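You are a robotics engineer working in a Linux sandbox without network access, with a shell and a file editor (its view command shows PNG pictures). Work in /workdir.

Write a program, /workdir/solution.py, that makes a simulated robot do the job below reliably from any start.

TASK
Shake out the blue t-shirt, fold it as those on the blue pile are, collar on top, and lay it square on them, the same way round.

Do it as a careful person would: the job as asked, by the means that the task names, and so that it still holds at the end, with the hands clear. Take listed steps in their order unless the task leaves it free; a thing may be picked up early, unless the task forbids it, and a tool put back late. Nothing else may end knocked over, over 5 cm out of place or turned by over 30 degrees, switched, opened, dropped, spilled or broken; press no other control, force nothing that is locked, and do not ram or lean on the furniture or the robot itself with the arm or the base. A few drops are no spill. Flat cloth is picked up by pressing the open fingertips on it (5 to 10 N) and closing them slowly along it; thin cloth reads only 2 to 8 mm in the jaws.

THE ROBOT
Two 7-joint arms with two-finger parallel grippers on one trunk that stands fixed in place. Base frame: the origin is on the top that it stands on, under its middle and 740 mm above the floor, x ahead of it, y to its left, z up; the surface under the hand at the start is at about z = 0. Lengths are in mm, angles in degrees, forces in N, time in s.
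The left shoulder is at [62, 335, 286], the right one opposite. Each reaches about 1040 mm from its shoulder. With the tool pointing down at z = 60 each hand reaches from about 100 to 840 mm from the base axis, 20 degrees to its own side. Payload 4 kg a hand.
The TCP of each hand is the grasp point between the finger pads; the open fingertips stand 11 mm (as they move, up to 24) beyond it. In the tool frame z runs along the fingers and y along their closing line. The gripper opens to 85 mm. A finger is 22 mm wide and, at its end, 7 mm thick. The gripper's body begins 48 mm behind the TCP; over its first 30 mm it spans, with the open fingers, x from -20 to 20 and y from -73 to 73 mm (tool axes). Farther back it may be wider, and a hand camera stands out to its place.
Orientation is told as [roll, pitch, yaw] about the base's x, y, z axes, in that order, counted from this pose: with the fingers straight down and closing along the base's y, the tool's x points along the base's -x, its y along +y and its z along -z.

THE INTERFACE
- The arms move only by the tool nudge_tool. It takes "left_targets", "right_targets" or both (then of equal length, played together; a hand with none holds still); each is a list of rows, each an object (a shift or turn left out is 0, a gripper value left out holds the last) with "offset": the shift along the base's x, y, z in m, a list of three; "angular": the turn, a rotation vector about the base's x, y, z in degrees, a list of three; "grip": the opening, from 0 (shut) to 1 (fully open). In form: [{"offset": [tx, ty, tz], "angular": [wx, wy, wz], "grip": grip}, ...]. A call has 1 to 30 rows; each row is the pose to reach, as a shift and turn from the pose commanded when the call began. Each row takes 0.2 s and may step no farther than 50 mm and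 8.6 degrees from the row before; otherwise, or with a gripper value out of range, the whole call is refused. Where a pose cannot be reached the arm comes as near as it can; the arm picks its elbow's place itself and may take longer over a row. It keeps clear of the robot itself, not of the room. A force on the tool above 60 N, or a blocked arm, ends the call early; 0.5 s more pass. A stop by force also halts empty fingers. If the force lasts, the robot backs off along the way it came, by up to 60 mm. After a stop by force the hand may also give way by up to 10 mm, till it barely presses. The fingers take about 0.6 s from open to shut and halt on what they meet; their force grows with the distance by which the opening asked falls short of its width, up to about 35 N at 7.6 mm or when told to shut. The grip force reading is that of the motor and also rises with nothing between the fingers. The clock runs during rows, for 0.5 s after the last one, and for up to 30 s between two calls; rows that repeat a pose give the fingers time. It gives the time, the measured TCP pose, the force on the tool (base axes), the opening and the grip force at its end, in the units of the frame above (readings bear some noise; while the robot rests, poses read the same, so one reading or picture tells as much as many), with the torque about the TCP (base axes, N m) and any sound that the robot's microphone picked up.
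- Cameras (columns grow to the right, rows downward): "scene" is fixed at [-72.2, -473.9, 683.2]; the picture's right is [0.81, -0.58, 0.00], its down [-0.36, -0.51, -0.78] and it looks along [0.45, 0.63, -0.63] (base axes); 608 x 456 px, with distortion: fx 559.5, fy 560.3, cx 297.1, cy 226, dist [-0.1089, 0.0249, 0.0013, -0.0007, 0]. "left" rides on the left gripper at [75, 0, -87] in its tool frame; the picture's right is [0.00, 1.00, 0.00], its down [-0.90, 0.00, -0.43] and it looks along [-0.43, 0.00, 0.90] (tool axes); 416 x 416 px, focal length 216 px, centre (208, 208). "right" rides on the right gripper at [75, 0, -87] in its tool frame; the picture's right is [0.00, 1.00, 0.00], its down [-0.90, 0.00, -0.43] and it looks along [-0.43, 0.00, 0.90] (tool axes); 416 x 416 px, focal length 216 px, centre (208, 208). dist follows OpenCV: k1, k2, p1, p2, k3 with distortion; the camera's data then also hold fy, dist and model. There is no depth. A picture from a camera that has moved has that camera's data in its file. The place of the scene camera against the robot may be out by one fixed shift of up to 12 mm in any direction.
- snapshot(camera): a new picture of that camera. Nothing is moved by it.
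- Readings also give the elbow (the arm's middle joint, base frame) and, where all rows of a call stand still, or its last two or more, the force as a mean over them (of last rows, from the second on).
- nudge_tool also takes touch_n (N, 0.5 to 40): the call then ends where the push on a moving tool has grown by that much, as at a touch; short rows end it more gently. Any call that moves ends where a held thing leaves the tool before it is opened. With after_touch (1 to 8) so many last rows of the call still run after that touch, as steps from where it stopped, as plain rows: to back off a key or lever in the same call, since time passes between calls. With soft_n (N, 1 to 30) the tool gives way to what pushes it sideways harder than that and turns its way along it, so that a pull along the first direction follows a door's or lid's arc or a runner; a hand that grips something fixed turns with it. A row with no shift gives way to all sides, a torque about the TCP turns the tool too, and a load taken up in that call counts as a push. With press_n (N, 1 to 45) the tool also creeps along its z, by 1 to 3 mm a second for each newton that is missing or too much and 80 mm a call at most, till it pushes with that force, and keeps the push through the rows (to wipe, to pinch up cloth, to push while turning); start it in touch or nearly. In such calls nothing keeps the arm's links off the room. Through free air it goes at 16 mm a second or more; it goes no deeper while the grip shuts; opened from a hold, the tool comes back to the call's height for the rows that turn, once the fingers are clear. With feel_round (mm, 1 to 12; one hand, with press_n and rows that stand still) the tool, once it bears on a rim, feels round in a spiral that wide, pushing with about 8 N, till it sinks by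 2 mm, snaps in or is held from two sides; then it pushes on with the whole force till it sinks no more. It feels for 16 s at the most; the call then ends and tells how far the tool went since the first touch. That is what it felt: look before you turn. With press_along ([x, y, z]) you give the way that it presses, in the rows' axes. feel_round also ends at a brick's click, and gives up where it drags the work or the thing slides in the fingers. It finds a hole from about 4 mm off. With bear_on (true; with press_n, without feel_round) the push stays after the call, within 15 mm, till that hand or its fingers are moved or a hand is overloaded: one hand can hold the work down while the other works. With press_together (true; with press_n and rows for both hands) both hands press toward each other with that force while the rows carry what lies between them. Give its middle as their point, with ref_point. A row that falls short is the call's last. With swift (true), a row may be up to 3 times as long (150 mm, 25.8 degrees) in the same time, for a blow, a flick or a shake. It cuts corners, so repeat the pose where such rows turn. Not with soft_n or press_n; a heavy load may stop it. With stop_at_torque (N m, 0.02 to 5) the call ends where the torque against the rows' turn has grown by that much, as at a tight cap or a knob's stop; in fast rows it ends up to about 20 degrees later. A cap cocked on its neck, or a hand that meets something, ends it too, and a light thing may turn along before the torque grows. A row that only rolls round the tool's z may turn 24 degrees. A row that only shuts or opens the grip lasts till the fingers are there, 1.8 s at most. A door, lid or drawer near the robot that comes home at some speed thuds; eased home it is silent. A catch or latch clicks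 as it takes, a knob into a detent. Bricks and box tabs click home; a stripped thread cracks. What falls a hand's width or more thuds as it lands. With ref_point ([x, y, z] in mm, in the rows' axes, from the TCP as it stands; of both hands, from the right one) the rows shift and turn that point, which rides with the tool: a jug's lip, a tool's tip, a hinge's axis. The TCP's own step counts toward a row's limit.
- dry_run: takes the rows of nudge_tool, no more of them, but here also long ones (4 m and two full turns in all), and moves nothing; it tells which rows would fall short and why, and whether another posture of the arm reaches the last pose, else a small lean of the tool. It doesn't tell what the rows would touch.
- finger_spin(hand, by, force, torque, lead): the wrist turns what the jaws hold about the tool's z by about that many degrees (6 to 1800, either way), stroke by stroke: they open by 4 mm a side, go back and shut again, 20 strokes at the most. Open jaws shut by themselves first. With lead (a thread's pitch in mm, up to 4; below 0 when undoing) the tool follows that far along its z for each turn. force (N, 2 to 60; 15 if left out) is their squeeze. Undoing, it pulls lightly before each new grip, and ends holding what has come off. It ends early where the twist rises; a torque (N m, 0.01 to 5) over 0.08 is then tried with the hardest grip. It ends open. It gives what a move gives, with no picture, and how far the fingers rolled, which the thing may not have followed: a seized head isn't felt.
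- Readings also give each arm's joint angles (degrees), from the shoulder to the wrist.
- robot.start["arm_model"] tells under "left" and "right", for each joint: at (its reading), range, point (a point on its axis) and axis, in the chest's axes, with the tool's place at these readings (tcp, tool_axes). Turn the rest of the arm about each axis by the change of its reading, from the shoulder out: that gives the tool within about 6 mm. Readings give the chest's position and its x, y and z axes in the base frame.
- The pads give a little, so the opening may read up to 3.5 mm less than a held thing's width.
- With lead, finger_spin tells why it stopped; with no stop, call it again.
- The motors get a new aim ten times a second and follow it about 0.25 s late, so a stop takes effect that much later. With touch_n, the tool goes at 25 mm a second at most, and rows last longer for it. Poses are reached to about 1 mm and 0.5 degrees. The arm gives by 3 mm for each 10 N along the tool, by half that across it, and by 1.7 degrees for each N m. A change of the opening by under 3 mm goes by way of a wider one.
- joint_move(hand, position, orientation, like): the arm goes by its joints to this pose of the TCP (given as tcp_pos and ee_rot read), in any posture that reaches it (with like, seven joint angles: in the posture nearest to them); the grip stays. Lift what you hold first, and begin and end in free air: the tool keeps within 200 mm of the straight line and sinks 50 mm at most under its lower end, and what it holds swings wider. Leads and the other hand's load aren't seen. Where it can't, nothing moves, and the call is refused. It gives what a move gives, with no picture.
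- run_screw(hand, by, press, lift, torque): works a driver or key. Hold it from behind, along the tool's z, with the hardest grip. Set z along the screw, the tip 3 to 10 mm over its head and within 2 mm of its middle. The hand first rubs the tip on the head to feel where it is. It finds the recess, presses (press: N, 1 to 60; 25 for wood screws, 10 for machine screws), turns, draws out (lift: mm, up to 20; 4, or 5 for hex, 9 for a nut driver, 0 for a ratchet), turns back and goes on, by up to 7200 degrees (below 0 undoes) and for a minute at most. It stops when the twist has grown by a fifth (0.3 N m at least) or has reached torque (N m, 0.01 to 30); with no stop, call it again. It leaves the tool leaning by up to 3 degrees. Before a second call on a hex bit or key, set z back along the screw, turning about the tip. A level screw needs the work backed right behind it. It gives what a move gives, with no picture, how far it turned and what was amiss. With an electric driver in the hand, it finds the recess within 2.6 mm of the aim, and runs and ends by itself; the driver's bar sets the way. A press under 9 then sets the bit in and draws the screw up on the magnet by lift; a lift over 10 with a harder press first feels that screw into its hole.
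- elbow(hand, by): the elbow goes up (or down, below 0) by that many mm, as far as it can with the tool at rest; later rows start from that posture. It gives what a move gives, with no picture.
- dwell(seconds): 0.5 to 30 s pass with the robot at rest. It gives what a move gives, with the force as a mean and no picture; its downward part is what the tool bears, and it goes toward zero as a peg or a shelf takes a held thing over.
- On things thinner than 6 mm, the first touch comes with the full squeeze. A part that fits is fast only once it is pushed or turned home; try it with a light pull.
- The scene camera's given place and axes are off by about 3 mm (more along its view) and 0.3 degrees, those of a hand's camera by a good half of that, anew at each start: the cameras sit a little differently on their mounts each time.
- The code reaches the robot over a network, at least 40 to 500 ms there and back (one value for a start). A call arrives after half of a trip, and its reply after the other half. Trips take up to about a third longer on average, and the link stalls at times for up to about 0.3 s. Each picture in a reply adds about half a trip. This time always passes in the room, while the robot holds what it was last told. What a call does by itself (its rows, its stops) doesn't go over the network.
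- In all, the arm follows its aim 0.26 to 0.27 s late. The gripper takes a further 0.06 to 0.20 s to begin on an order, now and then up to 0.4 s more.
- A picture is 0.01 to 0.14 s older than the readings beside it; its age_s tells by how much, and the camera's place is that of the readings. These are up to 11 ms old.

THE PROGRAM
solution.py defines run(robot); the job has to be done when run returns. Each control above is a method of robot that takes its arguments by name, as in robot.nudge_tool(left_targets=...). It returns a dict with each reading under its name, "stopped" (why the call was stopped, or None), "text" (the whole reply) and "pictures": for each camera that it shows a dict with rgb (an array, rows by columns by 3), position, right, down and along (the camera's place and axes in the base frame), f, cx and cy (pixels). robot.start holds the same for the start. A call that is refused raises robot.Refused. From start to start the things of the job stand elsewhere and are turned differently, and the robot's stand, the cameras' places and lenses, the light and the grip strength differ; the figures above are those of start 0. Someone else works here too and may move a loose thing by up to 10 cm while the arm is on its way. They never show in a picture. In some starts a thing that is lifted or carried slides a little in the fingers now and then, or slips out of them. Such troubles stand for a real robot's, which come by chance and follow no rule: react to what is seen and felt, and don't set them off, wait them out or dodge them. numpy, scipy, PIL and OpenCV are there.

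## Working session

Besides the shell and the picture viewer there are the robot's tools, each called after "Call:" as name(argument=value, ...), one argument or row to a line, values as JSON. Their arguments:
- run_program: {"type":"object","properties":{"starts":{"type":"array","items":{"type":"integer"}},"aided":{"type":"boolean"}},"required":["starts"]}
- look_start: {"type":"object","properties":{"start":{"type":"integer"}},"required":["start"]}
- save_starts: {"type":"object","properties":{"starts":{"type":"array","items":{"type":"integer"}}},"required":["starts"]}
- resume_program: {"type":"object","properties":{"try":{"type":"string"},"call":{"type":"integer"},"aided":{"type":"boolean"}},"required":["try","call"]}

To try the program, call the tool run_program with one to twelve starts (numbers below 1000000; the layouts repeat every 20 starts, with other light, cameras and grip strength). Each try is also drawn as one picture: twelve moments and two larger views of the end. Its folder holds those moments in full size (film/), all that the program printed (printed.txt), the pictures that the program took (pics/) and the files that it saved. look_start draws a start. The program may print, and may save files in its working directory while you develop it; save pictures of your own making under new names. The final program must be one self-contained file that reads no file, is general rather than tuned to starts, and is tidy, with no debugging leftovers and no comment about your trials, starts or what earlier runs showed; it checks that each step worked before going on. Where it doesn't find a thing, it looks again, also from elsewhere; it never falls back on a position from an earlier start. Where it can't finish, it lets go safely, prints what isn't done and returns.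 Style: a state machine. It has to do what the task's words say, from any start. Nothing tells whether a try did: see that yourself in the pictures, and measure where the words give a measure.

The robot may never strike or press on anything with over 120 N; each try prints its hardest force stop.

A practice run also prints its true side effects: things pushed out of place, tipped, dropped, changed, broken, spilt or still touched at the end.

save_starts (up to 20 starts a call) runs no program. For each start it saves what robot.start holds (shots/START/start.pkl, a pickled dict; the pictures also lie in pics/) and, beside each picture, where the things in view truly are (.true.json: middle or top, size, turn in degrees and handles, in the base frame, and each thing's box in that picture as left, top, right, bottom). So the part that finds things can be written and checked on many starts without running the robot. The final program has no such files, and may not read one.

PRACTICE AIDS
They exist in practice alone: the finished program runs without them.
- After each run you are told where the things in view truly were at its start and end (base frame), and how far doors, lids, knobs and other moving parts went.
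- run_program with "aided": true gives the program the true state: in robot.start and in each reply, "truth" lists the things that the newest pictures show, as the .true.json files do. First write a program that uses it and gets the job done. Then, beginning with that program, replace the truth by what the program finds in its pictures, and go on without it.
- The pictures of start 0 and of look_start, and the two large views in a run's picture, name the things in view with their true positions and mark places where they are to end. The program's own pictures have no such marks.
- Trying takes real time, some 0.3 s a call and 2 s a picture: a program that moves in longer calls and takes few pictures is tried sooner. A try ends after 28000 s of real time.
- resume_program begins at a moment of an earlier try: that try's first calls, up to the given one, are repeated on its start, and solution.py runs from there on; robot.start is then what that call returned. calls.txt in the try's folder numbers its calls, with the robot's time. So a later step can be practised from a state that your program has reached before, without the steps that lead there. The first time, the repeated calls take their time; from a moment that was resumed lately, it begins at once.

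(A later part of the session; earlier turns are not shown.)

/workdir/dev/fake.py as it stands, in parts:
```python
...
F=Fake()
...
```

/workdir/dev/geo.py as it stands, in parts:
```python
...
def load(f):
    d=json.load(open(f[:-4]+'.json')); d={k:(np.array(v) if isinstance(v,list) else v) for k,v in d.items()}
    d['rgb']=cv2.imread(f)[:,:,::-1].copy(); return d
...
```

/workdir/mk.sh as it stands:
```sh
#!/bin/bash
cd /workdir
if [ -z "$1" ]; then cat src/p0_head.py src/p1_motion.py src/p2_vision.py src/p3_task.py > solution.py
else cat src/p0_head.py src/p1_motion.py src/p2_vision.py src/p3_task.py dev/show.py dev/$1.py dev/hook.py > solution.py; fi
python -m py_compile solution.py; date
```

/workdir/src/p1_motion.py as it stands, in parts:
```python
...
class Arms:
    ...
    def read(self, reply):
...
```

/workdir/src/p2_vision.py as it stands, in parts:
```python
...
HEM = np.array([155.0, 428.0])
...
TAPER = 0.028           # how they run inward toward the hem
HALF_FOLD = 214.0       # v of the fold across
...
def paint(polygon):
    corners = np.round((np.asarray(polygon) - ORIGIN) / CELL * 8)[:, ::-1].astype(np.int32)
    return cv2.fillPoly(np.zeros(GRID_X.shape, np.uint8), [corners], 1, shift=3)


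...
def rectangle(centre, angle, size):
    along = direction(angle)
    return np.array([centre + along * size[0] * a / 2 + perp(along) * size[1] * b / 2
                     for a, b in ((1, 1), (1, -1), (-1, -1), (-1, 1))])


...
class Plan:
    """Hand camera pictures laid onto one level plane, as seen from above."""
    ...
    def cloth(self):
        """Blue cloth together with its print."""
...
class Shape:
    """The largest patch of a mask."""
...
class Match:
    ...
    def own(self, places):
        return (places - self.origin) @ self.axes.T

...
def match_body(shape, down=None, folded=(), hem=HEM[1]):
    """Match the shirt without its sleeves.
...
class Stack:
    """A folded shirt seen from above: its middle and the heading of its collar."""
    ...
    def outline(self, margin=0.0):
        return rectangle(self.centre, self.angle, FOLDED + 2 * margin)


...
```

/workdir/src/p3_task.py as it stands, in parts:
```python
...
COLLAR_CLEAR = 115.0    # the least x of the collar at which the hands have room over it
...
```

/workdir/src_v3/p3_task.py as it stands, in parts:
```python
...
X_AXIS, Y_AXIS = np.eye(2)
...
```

```bash
cd /workdir; sed -n 360,720p src/p3_task.py
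```

```text
        self.rounds, self.folds = self.rounds + 1, None
        if self.rounds > MOST_ROUNDS:
            return None
        if self.find_shirt():
            self.retries = 0
            return self.choose
        if self.placed:
            return self.check
        self.undone = 'the shirt or the pile was not found'
        return None

    def choose(self):
        """Choose the step that brings the shirt nearer to lying flat, face down, its collar to the robot."""
        held, down = self.held, self.down
        self.held = self.down = self.folds = None
        self.undone = 'the shirt is not folded and not on the pile'
        self.body = match_body(self.shape, down)
        if self.ready_to_fold():
            self.folds = 0
            return self.fold_side
        self.flat_lays += self.body.error < 7 and not self.face_up()
        self.lays += 1
        if self.lays <= MOST_LAYS and self.shape.area > 55000:
            if self.plan_lay_out([end for end in self.free_ends(held, down) if end]):
                return self.lay_out
            if held == 'corners' and self.plan_next_corner():
                return self.take_corners
        return self.pick_up

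    def free_ends(self, held, down):
        """The ends that the shirt can be taken by, the better one first."""
        shape = self.shape
        body = min(self.body, match_body(shape, down, hem=HEM[1] - 30), key=lambda match: match.error)
        if body.error < (8 if down is None else 14):
            ends = [hem_end(shape, body.down), shoulder_end(body)]
            return (ends[::-1] if held == 'hem' else ends)[:2 if body.error < 9 else 1]
        collar = match_collar(shape)
        if collar.error < 3.7 and (held != 'corners' or 25 < abs(heading(collar.down)) < 100):
            return [shoulder_end(collar)]
        return [hem_end(shape, -X_AXIS)] if shape.has_square_end(-X_AXIS) else []

    def ready_to_fold(self):
        """The demands on flatness ease with each further laying out."""
        body = self.body
        spans = body.own(self.shape.edge)[:, 0]
        sleeves_out = min(spans.max(), -spans.min()) > 170 or self.flat_lays > 6
        ease = 0.4 * self.flat_lays
        return (not self.face_up() and abs(heading(body.down)) < 20 and sleeves_out
                and body.error < 3.6 + ease and body.shortfall() < 2.6 + ease
                and all(self.plan_side_fold(sign) for sign in FOLD_ORDER)
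                and self.plan_half_fold({sign: body.place([sign * (SIDE_FOLD - 8), HEM[1] + 4]) for sign in (1, -1)}))

    # -------- from a heap to a spread shirt

    def pick_up(self):
        """Pinch an outlying corner of the shirt with one hand."""
        shape = self.shape
        spots = [(place + TIP_BITE * inward, inward, angle / 30) for place, inward, angle in shape.corners()]
        spots += [(place + 30 * unit(shape.centre - place), shape.centre - place, 7) for place in resample(shape.edge, 10)]
        holds = [(self.hands.plan([{hand: Grip(spot, perp(inward), height=8, jaws=42)}], play=(-45, 45, 90)),
                  cost - length(spot - shape.centre) / 50 + (hand == 'right'))
                 for spot, inward, cost in spots if self.off_pile(spot) for hand in HANDS]
        holds = sorted(((hold.cost + cost, hold) for hold, cost in holds if hold), key=lambda h: h[0])
        if not holds:
            self.undone = 'the shirt lies out of reach'
            return None
        hold = holds[int(self.rounds) // 3 % min(3, len(holds))][1]
        self.hands.pinch(hold)
        self.hands.holder, = hold.grips
        self.drags = self.lays = 0
        return self.hang_and_drag

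    def hang_and_drag(self):
        """Shake the shirt from one hand and draw it out on the table, so that its lowest point trails."""
        arms, hand = self.arms, self.hands.holder
        x, edge = arms.wall - 200, self.pile_edge()
        first, last = (edge + 70, edge + 560) if hand == 'left' else (edge + 530, edge + 60)
        start, yaw = arms.pose[hand], SIDE[hand] * 45
        clear = np.r_[np.clip(start[0], 190, x + 60), start[1], max(start[2], 170), start[5]]
        if length(arms.pose[other(hand)] - parked(other(hand))) > 20:
            arms.travel({other(hand): parked(other(hand))})
        self.hands.follow({hand: spot} for spot in np.linspace(clear, [x, first, 535, yaw], 4))
        self.hands.shake([hand])
        self.hands.follow({hand: spot} for spot in np.linspace([x, first, 480, yaw], [x, last, 16, yaw], 5))
        self.hands.check_hold([hand])
        self.drags += 1
        return self.take_tail

    def take_tail(self):
        """Pinch the trailing tip with the free hand."""
        holder = self.hands.holder
        hand, held = other(holder), self.arms.pose[holder][:2]
        if not self.look([hand], (0, np.clip(held[1] + SIDE[hand] * 420, -200, 300) - SIDE[hand] * 175)):
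            raise Mishap('the shirt is not in view')
        reach = np.linalg.norm(self.shape.edge - held, axis=1)
        far = self.shape.edge[np.argmax(reach)]
        tips = [c for c in self.shape.corners() if length(c[0] - held) > reach.max() - 45]
        tips = sorted(tips, key=lambda c: 0.5 * c[2] - length(c[0] - held)) + [(far, unit(held - far), 180)]
        grips = [Grip(place + (TIP_BITE + 5 * self.retries) * inward, perp(inward), height=5) for place, inward, _ in tips]
        holds = (self.hands.plan([{hand: grip}], play=(-30, 30, 90)) for grip in grips if self.off_pile(grip.spot))
        hold = next(filter(None, holds), None)
        if not hold:
            raise Mishap('the trailing tip is out of reach')
        self.hands.pinch(hold)
        if self.drags >= 4 or (self.drags >= 2 and reach.max() > 390):
            self.hands.holder = None
            return self.spread
        self.hands.holder = hand
        self.hands.stroke_out([holder], np.zeros(2))
        return self.hang_and_drag

    def spread(self):
        """Stretch the shirt between two of its corners, shake it and lay it down."""
        arms, hands = self.arms, self.hands
        spots, yaws = ({hand: arms.pose[hand][part] for hand in HANDS} for part in (slice(2), 5))
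        turn = 90 - line_heading(spots)
        turned = {hand: SIDE[hand] * np.clip(SIDE[hand] * (yaws[hand] + turn), 10, 200) for hand in HANDS}
        middle = np.array([arms.wall - 250, self.pile_edge() + 290])

        def hang(width):
            return pair(middle, 90, width, 440, turned)
        hands.follow(lift_way(spots, yaws, hang(max(length(spots['left'] - spots['right']) - 10, 210))))
        width = hands.stretch(hang(530)) - 14
        hands.follow([hang(width)])
        hands.shake(HANDS)
        hanging, nearest = (405, 92) if width < 380 else (322, 170)
        tail = np.array([arms.wall - 65 - hanging, middle[1]])
        hands.draw(Lay(tail, X_AXIS, 90, hanging, min(tail[0] - nearest, DRAG)).way(width, turned))
        hands.stroke_out(HANDS, 0.3 * X_AXIS)
        self.held, self.down = ('hem', X_AXIS) if 230 < width < 286 else ('corners', None)
        return self.survey

    def take_corners(self):
        self.hands.pinch(self.hold)
        return self.spread

    def plan_next_corner(self):
        """Plan to hold the corner that hung lowest and the more pointed end of the edge that was held."""
        shape = self.shape
        corners = shape.corners(115)
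        if not corners:
            return False
        place, inward, _ = min(corners, key=lambda c: c[0][0] + c[2] / 2)
        low = Grip(place + TIP_BITE * inward, perp(inward))
        tips = [(shape.outermost(sign * Y_AXIS), -sign * Y_AXIS) for sign in (1, -1)]
        for tip, inward in sorted(tips, key=lambda t: (np.linalg.norm(shape.edge - t[0], axis=1) < 110).sum()):
            end = Grip(tip + TIP_BITE * inward, perp(inward))
            if self.off_pile(end.spot) and end.spot[0] > low.spot[0] + 90:
                grips = dict(zip(HANDS, sorted((low, end), key=lambda grip: -grip.spot[1])))
                self.hold = self.hands.plan([grips], play=(-30, 30))
                if self.hold:
                    return True
        return False

    # -------- laying it out flat

    def lays_for(self, end, sideways):
        """The ways to lay the shirt out from one end, each with the place at which it is shaken."""
        wall, edge = self.arms.wall, self.pile_edge()
        if sideways:
            x, y = min(wall - 215, 370), edge + 50
            middle = np.array([x, y + HEM[1] / 2])
            return [(Lay(np.array([x, y + HEM[1]]), -Y_AXIS, 180, end.hanging, DRAG), middle),
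                    (Lay(np.array([x, y]), Y_AXIS, 0, end.hanging, DRAG), middle)]
        collar, y = (min(wall, 650) - HEM[1] + 33) / 2, max(edge + 260, 30)
        if end.name == 'hem':
            lay = Lay(np.array([collar, y]), X_AXIS, 90, end.hanging, min(collar - 70, DRAG))
        else:
            hem = collar + HEM[1]
            lay = Lay(np.array([hem, y]), -X_AXIS, 90, end.hanging, min(wall - 40 - hem, DRAG))
        return [(lay, np.array([wall - 210, y]))]

    def plan_lay_out(self, ends):
        """Plan to lay the shirt face down. Where the hands would cross for that, it first turns by a quarter."""
        left_sign = -1 if self.face_up() else 1
        for end, sideways in itertools.product(ends, (False, True)):
            holds = [EndHold(end, -left_sign if sideways else left_sign, *lay) for lay in self.lays_for(end, sideways)]
            for hold in sorted(holds, key=lambda hold: abs(line_heading(hold.spots) - hold.lay.angle)):
                if abs(line_heading(hold.spots) - 90) < 115 and all(map(self.off_pile, hold.spots.values())):
                    self.end_hold, self.hold = hold, self.hands.plan([hold.grips], hold.whole_way, (-25, 25))
                    if self.hold:
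                        return True
        return False

    def lay_out(self):
        """Lift the shirt by one end, stretch and shake it, and draw it out flat."""
        hands, plan, yaws = self.hands, self.end_hold, self.hold.yaws
        hands.pinch(self.hold)
        hands.follow(plan.lift(yaws))
        width = hands.stretch(plan.hang(plan.width + 30, yaws)) - 12
        hands.follow([plan.hang(width, yaws)])
        hands.shake(HANDS)
        hands.draw(plan.draw(width, yaws))
        hands.stroke_out(HANDS, plan.lay.ahead)
        self.held, self.down = plan.end, plan.lay.ahead * (1 if plan.end == 'hem' else -1)
        return self.survey

    # -------- folding

    def take_to_fold(self, hold):
        if not hold:
            raise Mishap('the arms have no room for the fold')
        self.hands.pinch(hold)
        return hold

    def review(self):
        """See whether the next of the three folds lies neatly, or the shirt still lies as before it."""
        if self.retries > 4 or not self.find_shirt():
            return self.survey
        for folds in range(min(self.folds + 1, 3), self.folds - 1, -1):
            if self.lies_folded(folds):
                self.folds, self.retries = folds, self.retries + 1 if folds == self.folds else 0
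                return (self.fold_side, self.fold_side, self.fold_in_half, self.place)[folds]
        print('The fold is not neat.')
        return self.choose

    def lies_folded(self, folds):
        sides, end = FOLD_ORDER[:folds], HEM[1] if folds < 3 else HALF_FOLD + 3
        body = match_body(self.shape, self.body.down, sides, end)
        us, vs = body.own(self.shape.edge).T
        neat = (body.error < (7 if folds < 3 else 9) and abs(np.ptp(vs) - end - 5) < 30
                and all((sign * us).max() < SIDE_FOLD + 26 for sign in sides))
        if neat:
            self.body = body
        return neat

    def plan_side_fold(self, sign):
        body = self.body
        outward = unit(sign * body.across + TAPER * body.down)
        tip = self.shape.outermost(unit(outward - 0.18 * body.down), body.place([sign * 200, 110]), 110)
        if tip is None:
            return None
        sleeve = Grip(tip - BITE * outward + 4 * body.down, outward, True)
        hem = Grip(self.shape.end_corners(body.down)[sign] - (BITE - 5) * outward - 10 * body.down, outward, True)
        point = body.place([sign * SIDE_FOLD, 40])
        return self.hands.plan([{hand: sleeve, other(hand): hem} for hand in HANDS],
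                               lambda grips, yaws: fold_way(grips, yaws, point, outward, 20, 40), (-25, 25))

    def fold_side(self):
        """Fold one side, with its sleeve, onto the back."""
        self.arms.move(self.take_to_fold(self.plan_side_fold(FOLD_ORDER[self.folds])).onward, stride=25)
        self.hands.check_hold()
        self.hands.slip_out()
        return self.review

    def half_fold_way(self, grips, yaws):
        """The hem is held taut, and on its way up it draws the collar clear of the robot."""
        body = self.body
        drawn = np.clip(COLLAR_CLEAR - body.origin[0], 0, 62)
        way = fold_way(grips, yaws, body.place([0, HALF_FOLD]), body.down, 28, 0)
        return [{hand: (*(spot[:2] + SIDE[hand] * 7 * body.across + shift * body.down), *spot[2:])
                 for hand, spot in spots.items()}
                for spots, shift in zip(way, np.r_[drawn / 5, drawn + 15, [drawn] * 4])]

    def plan_half_fold(self, corners):
        """Plan to hold the hem by its corners, or beside them where the hands would have to lean far."""
        body, holds = self.body, []
        for inset, slant in ((20, 45), (30, 52), (40, 58), (50, 62)):
            grips = {hand: Grip(corners[SIDE[hand]] - inset * body.down - 18 * SIDE[hand] * body.across,
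                                direction(heading(body.down) + SIDE[hand] * slant), True, 8, 38, tilt=8, turns=(200, 360))
                     for hand in HANDS}
            hold = self.hands.plan([grips], self.half_fold_way)
            if hold and hold.lean < 25:
                return hold
            holds += [hold] if hold else []
        return min(holds, key=lambda hold: hold.lean, default=None)

    def fold_in_half(self):
        """Fold the hem over to the collar."""
        hold = self.take_to_fold(self.plan_half_fold(self.shape.end_corners(self.body.down)))
        self.arms.move(hold.onward, stride=25)
        self.hands.check_hold()
        self.hands.stroke_out(HANDS, -0.5 * self.body.down)
        return self.review

    # -------- onto the pile

    def place(self):
        """Carry the folded shirt by its fold, and draw it onto the pile from the collar's end."""
        pile, body, hands = self.pile, self.body, self.hands
        us, vs = body.own(self.shape.edge).T
        sides = {hand: SIDE[hand] * ((SIDE[hand] * us[vs > vs.max() - 50]).max() - 27) for hand in HANDS}
        fold = np.mean([vs[np.abs(us - side) < 8].max() for side in sides.values()])
        grips = {hand: Grip(body.place([side, fold - 28]), body.down, True, 12, 46, tilt=20,
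                            turns=(-90, 200) if hand == 'left' else (200, 360)) for hand, side in sides.items()}
        spots = {hand: grip.spot for hand, grip in grips.items()}
        ahead, size = -direction(pile.angle), fold - vs.min()
        lay = Lay(pile.centre - ahead * (size / 2 + 4), ahead, pile.angle + 90, size - 15, 18, PILE_TOP + 12)

        def way(_, yaws):
            turned = {hand: yaws[hand] + wrap(lay.angle - line_heading(spots)) for hand in HANDS}
            width, clear = length(spots['left'] - spots['right']), lay.level + lay.hanging + 45
            lift = [{hand: (*(spots[hand] - body.down * on), up, yaws[hand]) for hand in HANDS}
                    for on, up in ((20, 90), (50, 190), (40, clear))]
            return lift + [pair(lay.tail - ahead * lay.drag, lay.angle, width, clear, turned)] + lay.way(width, turned, 15)
        hold = self.take_to_fold(hands.plan([grips], way, (-25, 25)))
        self.folds, self.placed = None, True
        self.arms.move(hold.onward[:4], stride=30)
        hands.check_hold()
        self.arms.move(hold.onward[4:], stride=22)
        hands.slip_out()
        return self.check

    def check(self):
        """See whether the shirt lies on the pile as it should."""
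        pile = self.pile
        self.top = top = Plan(self.pictures(HANDS, (20, -120)), PILE_TOP + 16)
        stacks = [s for s in find_stacks(top) if length(s.centre - pile.centre) < 70]
        heap = Shape(top.cloth() & paint(pile.outline(90)))
        overhang = -min(cv2.pointPolygonTest(pile.outline().astype(np.float32), tuple(p), True) for p in heap.edge)
        if not stacks:
            self.undone = 'the shirt does not lie on the pile with its collar and print on top'
        elif length(stacks[0].centre - pile.centre) > 42 or abs(wrap(stacks[0].angle - pile.angle)) > 9 or overhang > 28:
            self.undone = 'the shirt does not lie square on the pile'
        else:
            self.undone = None
        return self.take_back if self.undone and self.takings < MOST_TAKINGS else None

    def take_back(self):
        """Lift the shirt off the pile, to fold it anew."""
        print(f'To be done again: {self.undone}.')
        self.takings += 1
        spot = self.pile.centre + direction(self.pile.angle + 90) * 55
        grip = Grip(spot, direction(self.pile.angle), height=PILE_TOP + 14, jaws=50)
        hold = self.hands.plan([{'right': grip}], play=(-45, 45, 90))
        if not hold:
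            return None
        self.hands.pinch(hold)
        self.hands.holder, self.drags, self.rounds, self.flat_lays = 'right', 0, 0, 0
        self.hands.follow([{'right': (*spot, 400, hold.yaws['right'])}])
        return self.hang_and_drag

    def recover(self):
        """Get the hands free and up again; one that still has a good hold of the shirt keeps it."""
        arms, hands = self.arms, self.hands
        self.held = self.down = None
        self.rounds += 0.5
        self.retries += 1
        holding = [hand for hand in HANDS if arms.holds(hand) and (hand == hands.holder or arms.pose[hand][2] > 120)]
        hands.holder = holding[0] if holding and self.retries < 3 else None
        hands.release([hand for hand in HANDS if hand != hands.holder])
        if hands.holder:
            self.drags, self.folds = min(self.drags, 1), None
            return self.hang_and_drag
        return self.prepare


def run(robot):
    Job(robot).run()
```

```bash
cd /workdir; cat dev/fake.py dev/fakes.sh dev/v4.py dev/hook.py dev/sum.sh; cat dev/show.py
```

```text
import sys,os,shutil,numpy as np,cv2
sys.path.insert(0,'/workdir/dev')
import kin
from scipy.spatial.transform import Rotation as R
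px_,py_=float(sys.argv[1]),float(sys.argv[2]); mirror=int(sys.argv[3]); 
d=f'/workdir/fake/f{int(px_)}_{int(-py_)}_{mirror}_{sys.argv[4]}_start{sys.argv[5]}'; shutil.rmtree(d,ignore_errors=True); os.makedirs(d); os.chdir(d)
exec(open('/workdir/solution.py').read())
HALF=np.array([[0,12],[30,10],[51,0],[135,44],[242,120],[185,198],[153,182],HEM]); OUTLINE=np.vstack([HALF,HALF[:0:-1]*[-1,1]])
class Ref(Exception): pass
class Fake:
    Refused=Ref
    def __init__(s):
        s.p={'left':np.array([368.,79,328]),'right':np.array([min(495,px_+120),-301,278.])}; s.q={h:R.identity() for h in HANDS}; s.o={h:85. for h in HANDS}; s.t=0
        s.j={h:np.array(kin.M[h]['at'],float) for h in HANDS}
        s.polys=[np.array([[-100,-60],[20,-100],[100,50],[-80,100]])+[px_-200,80]]; s.face=False; s.lays=0; s.top=None
        s.start=s.reply()
    def reply(s,stopped=None):
        r={'t':round(s.t,1),'stopped':stopped,'text':''}
        for h in HANDS:
            r[h+'_tcp_pos']=s.p[h].tolist(); r[h+'_ee_rot']=s.q[h].as_euler('xyz',degrees=True).tolist(); r[h+'_force']=[0,0,0]; r[h+'_opening']=round(max(s.o[h],4),1); r[h+'_joint angles']=[0,0,-20,90,0,90,100]
        return r
    def nudge_tool(s,swift=False,touch_n=None,**k):
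        stop=None
        T={h:k[h+'_targets'] for h in HANDS if h+'_targets' in k}; n=len(next(iter(T.values()))); assert 1<=n<=30
        p0={h:s.p[h].copy() for h in T}; q0=dict(s.q); m=3 if swift else 1
        for i in range(n):
            for h in T:
                r=T[h][i]; p=p0[h]+1000*np.array(r['offset']); q=R.from_rotvec(r['angular'],degrees=True)*q0[h]
                assert np.linalg.norm(p-s.p[h])<=50*m and np.degrees((q*s.q[h].inv()).magnitude())<=8.6*m,(i,p,s.p[h])
                s.p[h]=p; s.q[h]=q
                if 'grip' in r: assert 0<=r['grip']<=1; s.o[h]=r['grip']*85
            s.t+=.2
            if touch_n and CUR['state']=='lay_out' and np.linalg.norm(s.p['left']-s.p['right'])>CUR['job'].end_hold.width+8: stop='changed by as much as was asked'; break
            if touch_n and CUR['state']=='spread' and np.linalg.norm(s.p['left']-s.p['right'])>455: stop='changed by as much as was asked'; break
        s.t+=.5
        return s.reply(stop)
    def snapshot(s,camera):
        if camera=='scene': return {}
        h=camera; A=s.q[h].as_matrix()@TOOL_AT_HOME; job=CUR['job']; st=CUR['state']; last=getattr(s,'st',None)
        c=dict(position=s.p[h]+A@[75,0,-87],right=A@[0,1,0],down=A@[-.903,0,-.43],along=A@[-.43,0,.903],f=216.,cx=208.,cy=208.)
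        im=np.full((416,416,3),(200,195,180),np.uint8)
        def fill(P,z,col):
            D=np.c_[P,np.full(len(P),z)]-c['position']; w=np.maximum(D@c['along'],20)
            cv2.fillPoly(im,[np.round(8*np.c_[207.5+216*D@c['right']/w,207.5+216*D@c['down']/w]).astype(np.int32)],col,cv2.LINE_AA,3)
        def prt(mid,ang,z):
            fill(rectangle(mid,ang,(90,142)),z,(220,210,180))
            for k in (1,-1): fill(mid+k*28*direction(ang+90)+15*direction(np.arange(0,360,20)).T,z,(210,100,30))
        W=px_+220; fill(np.array([[W,-900],[W,900],[2000,900],[2000,-900]]),0,(130,115,80))
        B=(50,95,135); fill(rectangle(np.array([px_,py_]),1,FOLDED),39,B); prt(np.array([px_-50,py_]),1,39)
        for P in s.polys: fill(P,3,B)
        if s.face: prt(s.face[0],s.face[1],3)
        c['rgb']=im; return {'pictures':{h:c}}
F=Fake()
def clipped(sign,n,d):
    P=resample(OUTLINE,400); k=P@n-d; Q=P[sign*k>=0]; return Q
UP=sys.argv[4]=='up'
def diag():
    a,b=np.array([px_+160,py_+610.]),np.array([px_+160,py_+140.]); a,b=(a,b)[::mirror]; H=HEM-[10,10]; S=np.array([-190.,85]); t=unit(S-H); n=perp(t); e=unit(b-a)
    f=lambda Q:a+np.outer((Q-H)@t,e)+np.outer(np.abs((Q-H)@n),[-1,0])
    F.polys=[f(Q) for Q in (clipped(k,n,H@n) for k in (1,-1))]
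    P=f(np.array([[0,150.],[0,140]])); F.face=UP and (P[0],heading(P[1]-P[0])); F.up=UP; F.down=unit(P[0]-P[1])
def flat(Q):
    F.polys=[F.o_+Q@np.array([perp(F.down),F.down])]; F.face=F.up and (F.o_+155*F.down,heading(F.down))
def laid(job):
    E=job.end_hold; L=E.lay; line=E.spots['left']-E.spots['right']
    s0=np.sign(line@perp(F.down))*(-1 if F.up else 1)
    F.down=L.ahead*(1 if E.end=='hem' else -1); F.o_=L.tail-(0 if E.end=='hem' else 400*F.down)
    F.up=np.sign(direction(L.angle)@perp(F.down))!=s0
    Q=resample(OUTLINE,400); Q[:,0]=np.clip(Q[:,0],-SLV,SLV); flat(Q)
    if E.end=='shoulders': F.polys[0]+=np.random.default_rng(1).normal(size=2)*3; job.flat_lays=-5*(job.flat_lays<=0)
    else: job.flat_lays=2
SLV=float(sys.argv[6]) if len(sys.argv)>6 else 242
diag()
def ev(name):
    def f(job,r,*a):
        if name=='hang_and_drag':
            p=job.arms.pose[job.hands.holder][:2]; k=SIDE[job.hands.holder]; F.face=False
            F.polys=[p+np.array([[0,0],[60,-200*k],[40,-400*k],[0,-450*k],[-50,-380*k],[-50,-200*k]])]
        if name=='spread': diag()
        if name=='lay_out': laid(job)
        if name=='slip_out':
            job=CUR['job']; st=CUR['state']
            if st=='fold_side':
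                Q=resample(OUTLINE,400); Q[:,0]=np.clip(Q[:,0],-SLV,SLV)
                for k in (1,-1)[:len(job.folded)+1]: Q[:,0]=k*np.minimum(k*Q[:,0],91)
                flat(Q)
            if st=='fold_in_half': F.polys=[rectangle(F.o_+[105,0],0,(210,178))]
            if st=='place': m=(F.p['left']+F.p['right'])/2; F.polys=[] if m[1]<-200 else [rectangle(m[:2]+[90,0],0,(210,178))]
    return f
for n in ('hang_and_drag','spread','lay_out'): wrapm(Job,n,after=ev(n))
wrapm(Hands,'slip_out',after=ev('slip_out')); wrapm(Hands,'stroke_out',after=ev('slip_out'))
_ext=Route.extend
def ext(s,way):
    r=_ext(s,way)
    if r.room<8: note('   tight',round(r.room),[{h:p.round().tolist() for h,p in st.items()} for st in r.steps])
    return r
Route.extend=ext
run(F)
#!/bin/bash
cd /workdir; rm -rf fake; 
for px in 305 355 405; do for py in -265 -365; do echo $px $py 1 up 0 242; echo $px $py -1 up 1 190; done; done | xargs -P2 -L1 python dev/fake.py > /tmp/fake.out 2>&1
for d in fake/*; do echo "$d: $(grep -E '^(== [^sc]|== sp|MISHAP|Trace|   tight|PINCH)' $d/log.txt | sed -E 's/== //; s/PINCH cost ([0-9.]+).*/(\1)/; s/(tight -?[0-9]+).*/\1/' | tr '\n' ' ' | cut -c1-420)"; done; sort /tmp/fake.out | uniq -c

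LIMIT=520; MISHAPS=5
SHOT_STATES=('fold_in_half','place')
def variant():
    note('VARIANT',K,time.ctime())

# ======== development hook
import time, os, pickle, functools, traceback
def note(*a):
    with open('log.txt','a') as fh: print(*a,file=fh)
K=int(os.getcwd().split('start')[-1].split('_')[0]) if 'start' in os.getcwd() else 0
CUR={'state':'','n':0,'k':0,'w':time.time(),'cpu':time.process_time(),'job':None}
class Spy:
    def __init__(s,r): s.r=r; s.start=r.start; s.Refused=r.Refused
    def __getattr__(s,name):
        def call(**kw):
            cpu=time.process_time()-CUR['cpu']; w=time.time()
            try: l=getattr(s.r,name)(**kw)
            except s.Refused as e:
                note('REFUSED',name,e); raise
            CUR['n']+=1; CUR['cpu']=time.process_time()
            if name=='snapshot': return l
            if l.get('t',0)>LIMIT: raise SystemExit
            if name=='dry_run': note('   dry',l['text'][:600]); return l
            f=lambda v:' '.join(f'{a:.0f}' for a in v)
            n=len(kw.get('left_targets',kw.get('right_targets',[])))
            o=f"{CUR['n']} [{CUR['state']}] {name[:5]}{n}{''.join(k[0].upper() for k in ('press_n','touch_n','swift') if k in kw)} t={l['t']} w={time.time()-w:.0f} c={cpu:.1f}"
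            for h in HANDS:
                o+=f" | {h[0].upper()} {f(l[h+'_tcp_pos'])} r {f(l[h+'_ee_rot'])} F {f(l[h+'_force'])} o={l[h+'_opening']} q {f(l[h+'_joint angles'])}"
            extra=[x for x in l['text'].split('\n') if x and not x.startswith(('t:','left_','right_','chest','stopped')) and 'joints allow' not in x]
            note(o+(' STOP '+l['stopped'][:130] if l['stopped'] else '')+''.join('\n   !! '+x[:300] for x in extra))
            return l
        return call
def wrapm(cls,name,before=None,after=None):
    f=getattr(cls,name)
    @functools.wraps(f)
    def g(s,*a,**k):
        if before: before(s,*a,**k)
        try: r=f(s,*a,**k)
        except Mishap as e: note('MISHAP in',name,e) if not hasattr(e,'n') else 0; e.n=1; raise
        if after: after(s,r,*a,**k)
        return r
    setattr(cls,name,g)
def flush_pic():
    if 'im' in CUR: cv2.imwrite(f"o{CUR['k']}.png",CUR['im'])
def label(t):
    if 'im' in CUR:
        CUR['row']+=1; cv2.putText(CUR['im'],t,(112,22+14*CUR['row']+40),0,.42,(0,0,255),1); flush_pic()
def after_pictures(s,r,*a,**k):
    CUR['k']+=1; CUR['row']=0; placed=CUR['state']=='check'
    pickle.dump(dict(pictures=r,pose=s.arms.pose,done='placed' if placed else s.held,down=s.down,state=CUR['state'],holder=s.hands.holder,wall=s.arms.wall,n=CUR['n'],pile=s.pile and (s.pile.centre,s.pile.angle)),open(f"look{CUR['k']}.pkl",'wb'))
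    CUR['im']=canvas(Plan(r,58 if placed else 3)); flush_pic()
def after_look(s,r,*a,**k):
    if s.pile: poly(CUR['im'],s.pile.outline(),(0,255,0))
    note('LOOK',CUR['k'],'call',CUR['n'],'wall',s.arms.wall,'pile',s.pile and (s.pile.centre.round(),round(s.pile.angle,1)),'area',s.shape and s.shape.area)
    flush_pic()
def after_check(s,r):
    st=find_stacks(s.top); poly(CUR['im'],s.pile.outline(),(0,255,0)); flush_pic()
    heap=Shape(s.top.cloth()&paint(s.pile.outline(90)))
    over=-min(cv2.pointPolygonTest(s.pile.outline().astype(np.float32),tuple(p),True) for p in heap.edge)
    note('LOOK',CUR['k'],'call',CUR['n'],'CHECK',[((t.centre-s.pile.centre).round().tolist(),round(t.angle-s.pile.angle,1)) for t in st],'over',round(over),s.undone)
def before_pinch(s,hold):
    note('PINCH cost',round(hold.cost,1),{h:p.round().tolist() for h,p in hold.down.items()})
    if 'im' in CUR:
        for h,g in hold.grips.items():
            d=direction(hold.down[h][5]+90)
            poly(CUR['im'],[g.start-d*g.jaws/2,g.start+d*g.jaws/2],(0,255,255) if h=='left' else (255,0,255),False)
        flush_pic()
def entering(name):
    def f(s,*a,**k):
        CUR['state']=name; note('==',name,*([s.end_hold.end,s.end_hold.lay.angle] if name=='lay_out' else []))
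        if name not in('survey','choose'): label(name)
    return f
def shots(*cams):
    def f(s,*a,**k):
        if CUR['state'] in SHOT_STATES:
            for c in cams: s.arms.robot.snapshot(camera=c)
    return f
def after_match(s,r,*a):
    note('MATCH',len(s.rim),round(s.error,1),'short',round(float(s.shortfall()),1),s.origin.round(),round(heading(s.down),1))
    if 'im' in CUR and s.error<(3.7 if len(s.rim)<50 else 10):
        for p in s.place(s.rim): cv2.circle(CUR['im'],px(p),1,(0,255,255),-1)
        label(f'match {s.error:.1f}')
wrapm(Match,'__init__',after=after_match); wrapm(Job,'pictures',after=after_pictures); wrapm(Job,'check',after=after_check)
wrapm(Job,'look',after=after_look); wrapm(Hands,'pinch',before_pinch)
wrapm(Hands,'check_hold',after=shots('scene'))
wrapm(Hands,'slip_out',before=shots('left','right'))
def count(s):
    CUR['m']=CUR.get('m',0)+1
    if CUR['m']>MISHAPS: raise SystemExit
wrapm(Job,'recover',count)
for _n in 'prepare survey review choose pick_up hang_and_drag take_tail take_corners spread lay_out fold_side fold_in_half place check take_back recover'.split(): wrapm(Job,_n,entering(_n))
def run(robot):
    variant()
    job=Job(Spy(robot)); CUR['job']=job
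    try:
        if 'resume' in globals(): resume(job)
        job.run()
    except SystemExit: note('LIMIT')
    except Exception:
        note(traceback.format_exc()); raise
#!/bin/bash
for d in runs/$1_start*; do echo "--- $d  $(grep -E '^[0-9]+ ' $d/log.txt | tail -1 | grep -oE 't=[0-9.]+')"; grep -E "^(VARIANT|LOOK|MATCH|== [^sc]|== sp|== check|MISHAP|LIMIT|Traceback|REFUSED|NOTE)" $d/log.txt | sed -E 's/wall.*area/a/; s/LOOK ([0-9]+) call/\nL\1 c/; s/(MISHAP.{70}).*/\1/; s/== /→/' | tr '\n' '|' | sed 's/||/\n/g'; echo; done
def px(p):
    return int(round(GRID_X.shape[1]-1-(p[1]-ORIGIN[1])/CELL)), int(round(GRID_X.shape[0]-1-(p[0]-ORIGIN[0])/CELL))
def canvas(plan):
    im=plan.rgb[::-1,::-1,::-1].astype(np.float32)
    g=200/max(60,np.percentile(im.max(2)[plan.seen[::-1,::-1]],80))
    return np.clip(255*(im*g/255)**.8,0,255).astype(np.uint8).copy()
def poly(im,P,c,closed=True): cv2.polylines(im,[np.array([px(p) for p in P])],closed,c,1,cv2.LINE_AA)
```

```bash
cd /workdir; python - <<'E'
s=open('dev/fake.py').read()
s=s.replace("for k in (1,-1)[:len(job.folded)+1]: Q[:,0]=k*np.minimum(k*Q[:,0],91)","for k in (1,-1)[:job.folds+1]: Q[:,0]=k*np.minimum(k*Q[:,0],92-TAPER*Q[:,1])")
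s=s.replace("if st=='fold_in_half': F.polys=[rectangle(F.o_+[105,0],0,(210,178))]","if st=='fold_in_half': F.o_=np.array([max(F.o_[0],min(COLLAR_CLEAR,F.o_[0]+62)),F.o_[1]]); F.polys=[rectangle(F.o_+[108,0],0,(216,178))]")
open('dev/fake.py','w').write(s)
E
./mk.sh v4; time dev/fakes.sh
```

```text
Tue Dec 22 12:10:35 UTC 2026
fake/f305_265_-1_up_start1: prepare lay_out shoulders 0 (3.5) lay_out hem 90 (12.5) fold_side (12.7) review fold_side (13.1) review fold_in_half (169.2) review place (60.7) 
fake/f305_265_1_up_start0: prepare lay_out shoulders 180 (9.9) lay_out hem 90 (20.7) fold_side (13.8) review fold_side (15.9) review fold_in_half (169.2) review place (60.8) 
fake/f305_365_-1_up_start1: prepare lay_out shoulders 0 (3.9) lay_out hem 90 (12.5) fold_side (11.8) review fold_side (10.8) review fold_in_half (168.5) review place (53.3) 
fake/f305_365_1_up_start0: prepare lay_out shoulders 180 (6.1) lay_out hem 90 (14.7) fold_side (13.7) review fold_side (14.0) review fold_in_half (168.3) review place (53.3) 
fake/f355_265_-1_up_start1: prepare lay_out shoulders 0 (4.5) lay_out hem 90 (6.5) fold_side (6.1) review fold_side (5.7) review fold_in_half (135.7) review place (58.9) 
fake/f355_265_1_up_start0: prepare lay_out shoulders 180 (11.2) lay_out hem 90 (12.5) fold_side (5.9) review fold_side (7.8) review fold_in_half (135.6) review place (59.5) 
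fake/f355_365_-1_up_start1: prepare lay_out shoulders 0 (4.7) lay_out hem 90 (5.6) fold_side (5.9) review fold_side (5.9) review fold_in_half (133.9) review place (52.4) 
fake/f355_365_1_up_start0: prepare lay_out shoulders 180 (7.2) lay_out hem 90 (8.5) fold_side (6.5) review fold_side (6.5) review fold_in_half (133.8) review place (52.3) 
fake/f405_265_-1_up_start1: prepare lay_out shoulders 0 (5.1) lay_out hem 90 (4.9) fold_side (5.1) review fold_side (4.6) review fold_in_half (128.7) review place (59.3) 
fake/f405_265_1_up_start0: prepare lay_out shoulders 180 (12.1) lay_out hem 90 (10.1) fold_side (5.0) review fold_side (5.8) review fold_in_half (128.7) review place (59.3) 
fake/f405_365_-1_up_start1: prepare lay_out shoulders 0 (5.4) lay_out hem 90 (4.8) fold_side (5.3) review fold_side (4.8) review fold_in_half (126.4) review place (54.2) 
fake/f405_365_1_up_start0: prepare lay_out shoulders 180 (7.3) lay_out hem 90 (7.4) fold_side (5.4) review fold_side (5.1) review fold_in_half (126.5) review place (54.2) 
     12 The folded shirt lies square on the pile.
real	0m45.005s
user	1m23.238s
sys	0m4.653s
```

```bash
cd /workdir; ls runs/016_start62 runs/014_start50 | head -80; cat dev/lib.py | head -40; cat dev/post.py
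```

```text
runs/014_start50:
calls.txt
film.png
log.txt
look1.pkl
look10.pkl
look11.pkl
look12.pkl
look13.pkl
look14.pkl
look15.pkl
look16.pkl
look17.pkl
look18.pkl
look19.pkl
look2.pkl
look20.pkl
look21.pkl
look22.pkl
look23.pkl
look24.pkl
look25.pkl
look26.pkl
look27.pkl
look28.pkl
look29.pkl
look3.pkl
look30.pkl
look31.pkl
look32.pkl
look33.pkl
look34.pkl
look35.pkl
look4.pkl
look5.pkl
look6.pkl
look7.pkl
look8.pkl
look9.pkl
o1.png
o10.png
o11.png
o12.png
o13.png
o14.png
o15.png
o16.png
o17.png
o18.png
o19.png
o2.png
o20.png
o21.png
o22.png
o23.png
o24.png
o25.png
o26.png
o27.png
o28.png
o29.png
o3.png
o30.png
o31.png
o32.png
o33.png
o34.png
o35.png
o4.png
o5.png
o6.png
o7.png
o8.png
o9.png
printed.txt
solution.py

runs/016_start62:
calls.txt
film.png
import time, os, pickle
import numpy as np, cv2
from scipy.spatial.transform import Rotation as Rot
cv2.setNumThreads(1)
HANDS = ('left', 'right')
SIDE = {'left': 1, 'right': -1}
HOME = np.diag([-1.0, 1.0, -1.0])
def note(*a):
    with open('log.txt','a') as fh: print(*a,file=fh)
def other(h): return 'right' if h=='left' else 'left'
def unit(v):
    v=np.asarray(v,float); return v/(np.linalg.norm(v)+1e-9)
def perp(v): return np.array([-v[1],v[0]])
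def rot(roll=0, pitch=0, yaw=0):
    return Rot.from_euler('xyz', [roll, pitch, yaw], degrees=True)
def lean(h,tilt,yaw=90):
    return rot(-SIDE[h]*tilt)*rot(0,0,SIDE[h]*yaw)
HAND_BALLS=np.array([[0,22,0,16],[0,-22,0,16],[0,36,-45,28],[0,-36,-45,28],[0,28,-85,36],[0,-28,-85,36],[0,0,-130,44],[82,0,-95,26],[-48,0,-135,24],[52,22,-185,26],[52,-22,-185,26],[0,0,-180,46],[0,0,-240,48],[0,0,-310,58]],float)
POLE=np.array([[0,0,z,22] for z in range(120,900,40)]+[[x,0,85,32] for x in (-40,0,46)]+[[0,0,30,46]],float)
def arm_balls(h,p,q):
    """spheres that cover the arm with its elbow up, and how far it is inside its reach"""
    R=q.as_matrix()@HOME; hand=np.c_[p+HAND_BALLS[:,:3]@R.T,HAND_BALLS[:,3]]
    s=np.array([60,SIDE[h]*332,286.]); w=hand[-1,:3]; d=np.linalg.norm(w-s); a=(w-s)/d
    k=np.clip((421**2-314**2+d*d)/(2*d),-421,421)
    e=s+a*k+unit([-a[0]*a[2],-a[1]*a[2],1-a[2]**2])*np.sqrt(421**2-k*k)
    bend=np.degrees(np.arccos(np.clip(unit(w-e)@R[:,2],-1,1)))
    arm=[[*(w+(e-w)*t),52] for t in (.25,.5,.75)]+[[*e,64]]+[[*(e+(s-e)*t),58] for t in (.2,.4,.6,.8,1)]+[[s[0],s[1],z,50] for z in (200,120,40)]
    return hand,np.array(arm),min(d-258,712-d,(112-bend)*3)
def gap(a,b): return (np.linalg.norm(a[:,None,:3]-b[None,:,:3],axis=2)-a[:,None,3]-b[None,:,3]).min()
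def room(h,p,q,wall):
    hand,arm,reach=arm_balls(h,p,q); both=np.vstack([hand,arm])
    return min(reach+10,wall-(both[:,0]+both[:,3]).max(),gap(both,POLE),gap(hand,arm[-5:]),(hand[2:,2]-hand[2:,3]).min()),both
class Bot:
    def __init__(s, robot):
        s.r = robot; s.last = robot.start; s.n = 0; s.wall=525
        s.sync()
    def sync(s):
        s.p = {h: np.array(s.last[h+'_tcp_pos'], float) for h in HANDS}
        s.q = {h: rot(*s.last[h+'_ee_rot']) for h in HANDS}
    def log(s, tag):
import re,glob,sys
exec(''.join(open(f'src/{f}.py').read() for f in ('p0_head','p1_motion')))
sys.path.insert(0,'dev'); import kin
print(kin.M['left']['range'])
def model(hand,p,r):
    R=Rotation.from_euler('xyz',r,degrees=True); up=R.apply([0,0,1]); wrist=np.array(p)+310*up
    sh=np.array([60.,SIDE[hand]*332,286]); span=length(wrist-sh); out=(wrist-sh)/span; u=unit([0,0,1]-out*out[2])
    al=(UPPER_ARM**2-FOREARM**2+span**2)/2/span; el=sh+out*al+u*np.sqrt(max(0,UPPER_ARM**2-al**2))
    f=unit(wrist-el); n=unit(np.cross([0,0,1],out)); z=-up
    return span,np.degrees(np.arcsin(np.cross(f,z)@n)) if f@z>0 else 95,np.degrees(np.arcsin(z@n)),wrist,length(wrist[:2]-sh[:2])
for d in sorted(sum((glob.glob(f'runs/{r}_*') for r in sys.argv[1:]),[])):
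    rows=[]
    for l in open(d+'/log.txt'):
        m=re.match(r'(\d+) \[(\w+)\] (\w+)',l)
        if not m: continue
        o={}
        for h,g in zip(HANDS,re.findall(r'[LR] ([-\d ]+) r ([-\d ]+) F [-\d ]+ o=[-\d.]+ q ((?:-?\d+ ?){7})',l)):
            o[h]=[np.array(x.split(),float) for x in g]
        rows.append((m.groups(),o))
    for h in HANDS:
        bad=False
        for i,(g,o) in enumerate(rows):
            q=o[h][2]; b=abs(q[4])>100 or abs(q[0])>85 or q[2]>30 or q[2]<-115
            if b and not bad and i>3:
                print(d[5:],h)
                for g2,o2 in rows[max(0,i-1):i+1]:
                    p,r,q=o2[h]; s,bi,bo,w,hd=model(h,p,r)
                    print('   ',*g2,p.astype(int),r.astype(int),'q',q.astype(int),f'span {s:.0f} in {bi:.0f} out {bo:.0f} wx {w[0]:.0f} hd {hd:.0f}')
            bad=b
```

```bash
cd /workdir; cat > dev/lf.py <<'E'
import sys,pickle
exec(''.join(open(f'src/{f}.py').read() for f in ('p0_head','p1_motion','p2_vision','p3_task')))
for a in sys.argv[1:]:
    d,k=a.split(':'); L=pickle.load(open(f'runs/{d}/look{k}.pkl','rb'))
    T=Plan(L['pictures'],3); pile=Stack(*L['pile']); S=Shape(T.cloth()&(1-paint(pile.outline(24))))
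    o=[]
    for folds in range(4):
        sides,end=FOLD_ORDER[:folds],HEM[1] if folds<3 else HALF_FOLD+3
        b=match_body(S,X_AXIS,sides,end); us,vs=b.own(S.edge).T
        o.append(f"{folds}: e{b.error:.1f} len{np.ptp(vs)-end-5:+.0f} u{[int((s*us).max()) for s in sides]}")
    print(a,L['state'],' | '.join(o))
E
python dev/lf.py 016_start62:{7,8,9} 016_start64:{8,9,10} 016_start65:{7,8,9} 014_start50:9 014_start54:12 014_start56:9 016_start60:9 016_start79:11 016_start69:16
```

```text
016_start62:7 fold_side 0: e11.8 len+3 u[] | 1: e2.6 len-0 u[87] | 2: e5.5 len+0 u[85, 192] | 3: e12.2 len+217 u[96, 183]
016_start62:8 fold_side 0: e18.4 len+4 u[] | 1: e11.4 len+3 u[84] | 2: e2.5 len+4 u[87, 87] | 3: e8.6 len+215 u[87, 87]
016_start62:9 fold_in_half 0: e26.7 len-209 u[] | 1: e23.4 len-205 u[49] | 2: e20.8 len-209 u[91, 111] | 3: e5.2 len+5 u[111, 90]
016_start64:8 fold_side 0: e11.1 len-1 u[] | 1: e2.9 len-3 u[95] | 2: e5.3 len-1 u[89, 234] | 3: e12.2 len+214 u[165, 174]
016_start64:9 fold_side 0: e17.3 len+6 u[] | 1: e10.7 len-2 u[87] | 2: e4.0 len-1 u[90, 106] | 3: e9.7 len+209 u[91, 101]
016_start64:10 fold_in_half 0: e27.1 len-195 u[] | 1: e23.9 len-204 u[59] | 2: e22.1 len-203 u[115, 99] | 3: e5.7 len-12 u[111, 90]
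016_start65:7 fold_side 0: e10.0 len-2 u[] | 1: e1.8 len-4 u[85] | 2: e5.0 len-4 u[86, 193] | 3: e12.1 len+210 u[93, 187]
016_start65:8 fold_side 0: e18.2 len-1 u[] | 1: e10.7 len+1 u[83] | 2: e2.3 len+1 u[86, 87] | 3: e8.5 len+214 u[87, 89]
016_start65:9 fold_in_half 0: e27.3 len-183 u[] | 1: e24.1 len-212 u[86] | 2: e20.9 len-209 u[93, 99] | 3: e4.0 len-0 u[97, 93]
014_start50:9 fold_in_half 0: e27.4 len-217 u[] | 1: e24.7 len-199 u[51] | 2: e21.3 len-217 u[98, 98] | 3: e4.3 len-5 u[98, 94]
014_start54:12 fold_in_half 0: e27.9 len-190 u[] | 1: e24.0 len-223 u[34] | 2: e21.2 len-215 u[102, 92] | 3: e4.2 len-9 u[96, 94]
014_start56:9 fold_in_half 0: e27.4 len-218 u[] | 1: e23.8 len-216 u[43] | 2: e21.9 len-200 u[99, 114] | 3: e5.5 len-7 u[110, 91]
016_start60:9 survey 0: e26.4 len-197 u[] | 1: e23.0 len-186 u[60] | 2: e20.9 len-207 u[115, 88] | 3: e5.4 len+1 u[92, 118]
016_start79:11 survey 0: e27.3 len-217 u[] | 1: e24.6 len-212 u[40] | 2: e21.5 len-217 u[98, 96] | 3: e4.9 len-6 u[98, 97]
016_start69:16 survey 0: e27.2 len-196 u[] | 1: e24.2 len-217 u[51] | 2: e21.9 len-216 u[117, 88] | 3: e6.2 len-8 u[112, 91]
```

```bash
cd /workdir; sed -i 's/LIMIT=520/LIMIT=560/' dev/v4.py; ./mk.sh v4; rm -rf src_v6; cp -r src src_v6
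```

```text
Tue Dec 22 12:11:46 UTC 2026
```

Call:
run_program(
  starts=[87,93,90,81,83,86],
)

```text
start 87: the program ran to its end; ended at 478 s after 172 calls; force stops 0; side effects: none; picture: runs/017_start87/film.png
truly, at the start (base frame, mm): blue t-shirt middle [125.0, 134.0, 22.0]; folded blue t-shirt middle [305.0, -265.0, 31.0], turned -89.0 degrees; folded blue t-shirt middle [315.0, -261.0, 10.0], turned -91.0 degrees
truly, at the end (base frame, mm): blue t-shirt middle [290.0, -268.0, 57.0]; folded blue t-shirt middle [305.0, -265.0, 31.0], turned -89.0 degrees; folded blue t-shirt middle [315.0, -261.0, 10.0], turned -91.0 degrees
The folded shirt lies square on the pile.

start 93: the program ran to its end; ended at 339 s after 114 calls; force stops 0; side effects: none; picture: runs/017_start93/film.png
truly, at the start (base frame, mm): blue t-shirt middle [106.0, 146.0, 22.0]; folded blue t-shirt middle [305.0, -265.0, 31.0], turned -89.0 degrees; folded blue t-shirt middle [315.0, -261.0, 10.0], turned -91.0 degrees
truly, at the end (base frame, mm): blue t-shirt middle [286.0, -262.0, 57.0]; folded blue t-shirt middle [305.0, -265.0, 31.0], turned -89.0 degrees
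The folded shirt lies square on the pile.

start 90: the program ran to its end; ended at 269 s after 100 calls; force stops 0; side effects: none; picture: runs/017_start90/film.png
truly, at the start (base frame, mm): blue t-shirt middle [166.0, 79.0, 22.0]; folded blue t-shirt middle [355.0, -315.0, 31.0], turned -89.0 degrees; folded blue t-shirt middle [365.0, -310.0, 10.0], turned -91.0 degrees
truly, at the end (base frame, mm): blue t-shirt middle [346.0, -315.0, 55.0]; folded blue t-shirt middle [355.0, -315.0, 31.0], turned -89.0 degrees; folded blue t-shirt middle [365.0, -310.0, 10.0], turned -91.0 degrees
The folded shirt lies square on the pile.

start 81: the program ran to its end; ended at 331 s after 122 calls; force stops 0; side effects: none; picture: runs/017_start81/film.png
truly, at the start (base frame, mm): blue t-shirt middle [180.0, 74.0, 22.0]; folded blue t-shirt middle [405.0, -265.0, 31.0], turned -89.0 degrees; folded blue t-shirt middle [415.0, -260.0, 10.0], turned -91.0 degrees
truly, at the end (base frame, mm): blue t-shirt middle [393.0, -267.0, 56.0]; folded blue t-shirt middle [405.0, -265.0, 31.0], turned -89.0 degrees; folded blue t-shirt middle [415.0, -260.0, 10.0], turned -91.0 degrees
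The folded shirt lies square on the pile.

start 83: the program ran to its end; ended at 324 s after 114 calls; force stops 0; side effects: none; picture: runs/017_start83/film.png
truly, at the start (base frame, mm): blue t-shirt middle [165.0, -37.0, 22.0]; folded blue t-shirt middle [405.0, -365.0, 31.0], turned -89.0 degrees; folded blue t-shirt middle [415.0, -360.0, 10.0], turned -91.0 degrees
truly, at the end (base frame, mm): blue t-shirt middle [393.0, -366.0, 57.0]
The folded shirt lies square on the pile.

start 86: the program ran to its end; ended at 561 s after 191 calls; force stops 0; side effects: none; picture: runs/017_start86/film.png
truly, at the start (base frame, mm): blue t-shirt middle [211.0, 89.0, 22.0]; folded blue t-shirt middle [405.0, -265.0, 31.0], turned -89.0 degrees; folded blue t-shirt middle [415.0, -260.0, 10.0], turned -91.0 degrees
truly, at the end (base frame, mm): blue t-shirt middle [320.0, 81.0, 8.0]; folded blue t-shirt middle [405.0, -265.0, 31.0], turned -89.0 degrees; folded blue t-shirt middle [415.0, -260.0, 10.0], turned -91.0 degrees
lay_out: stopped in row 4 (left hand): the held thing left the tool; the commanded pose is now the measured one
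```

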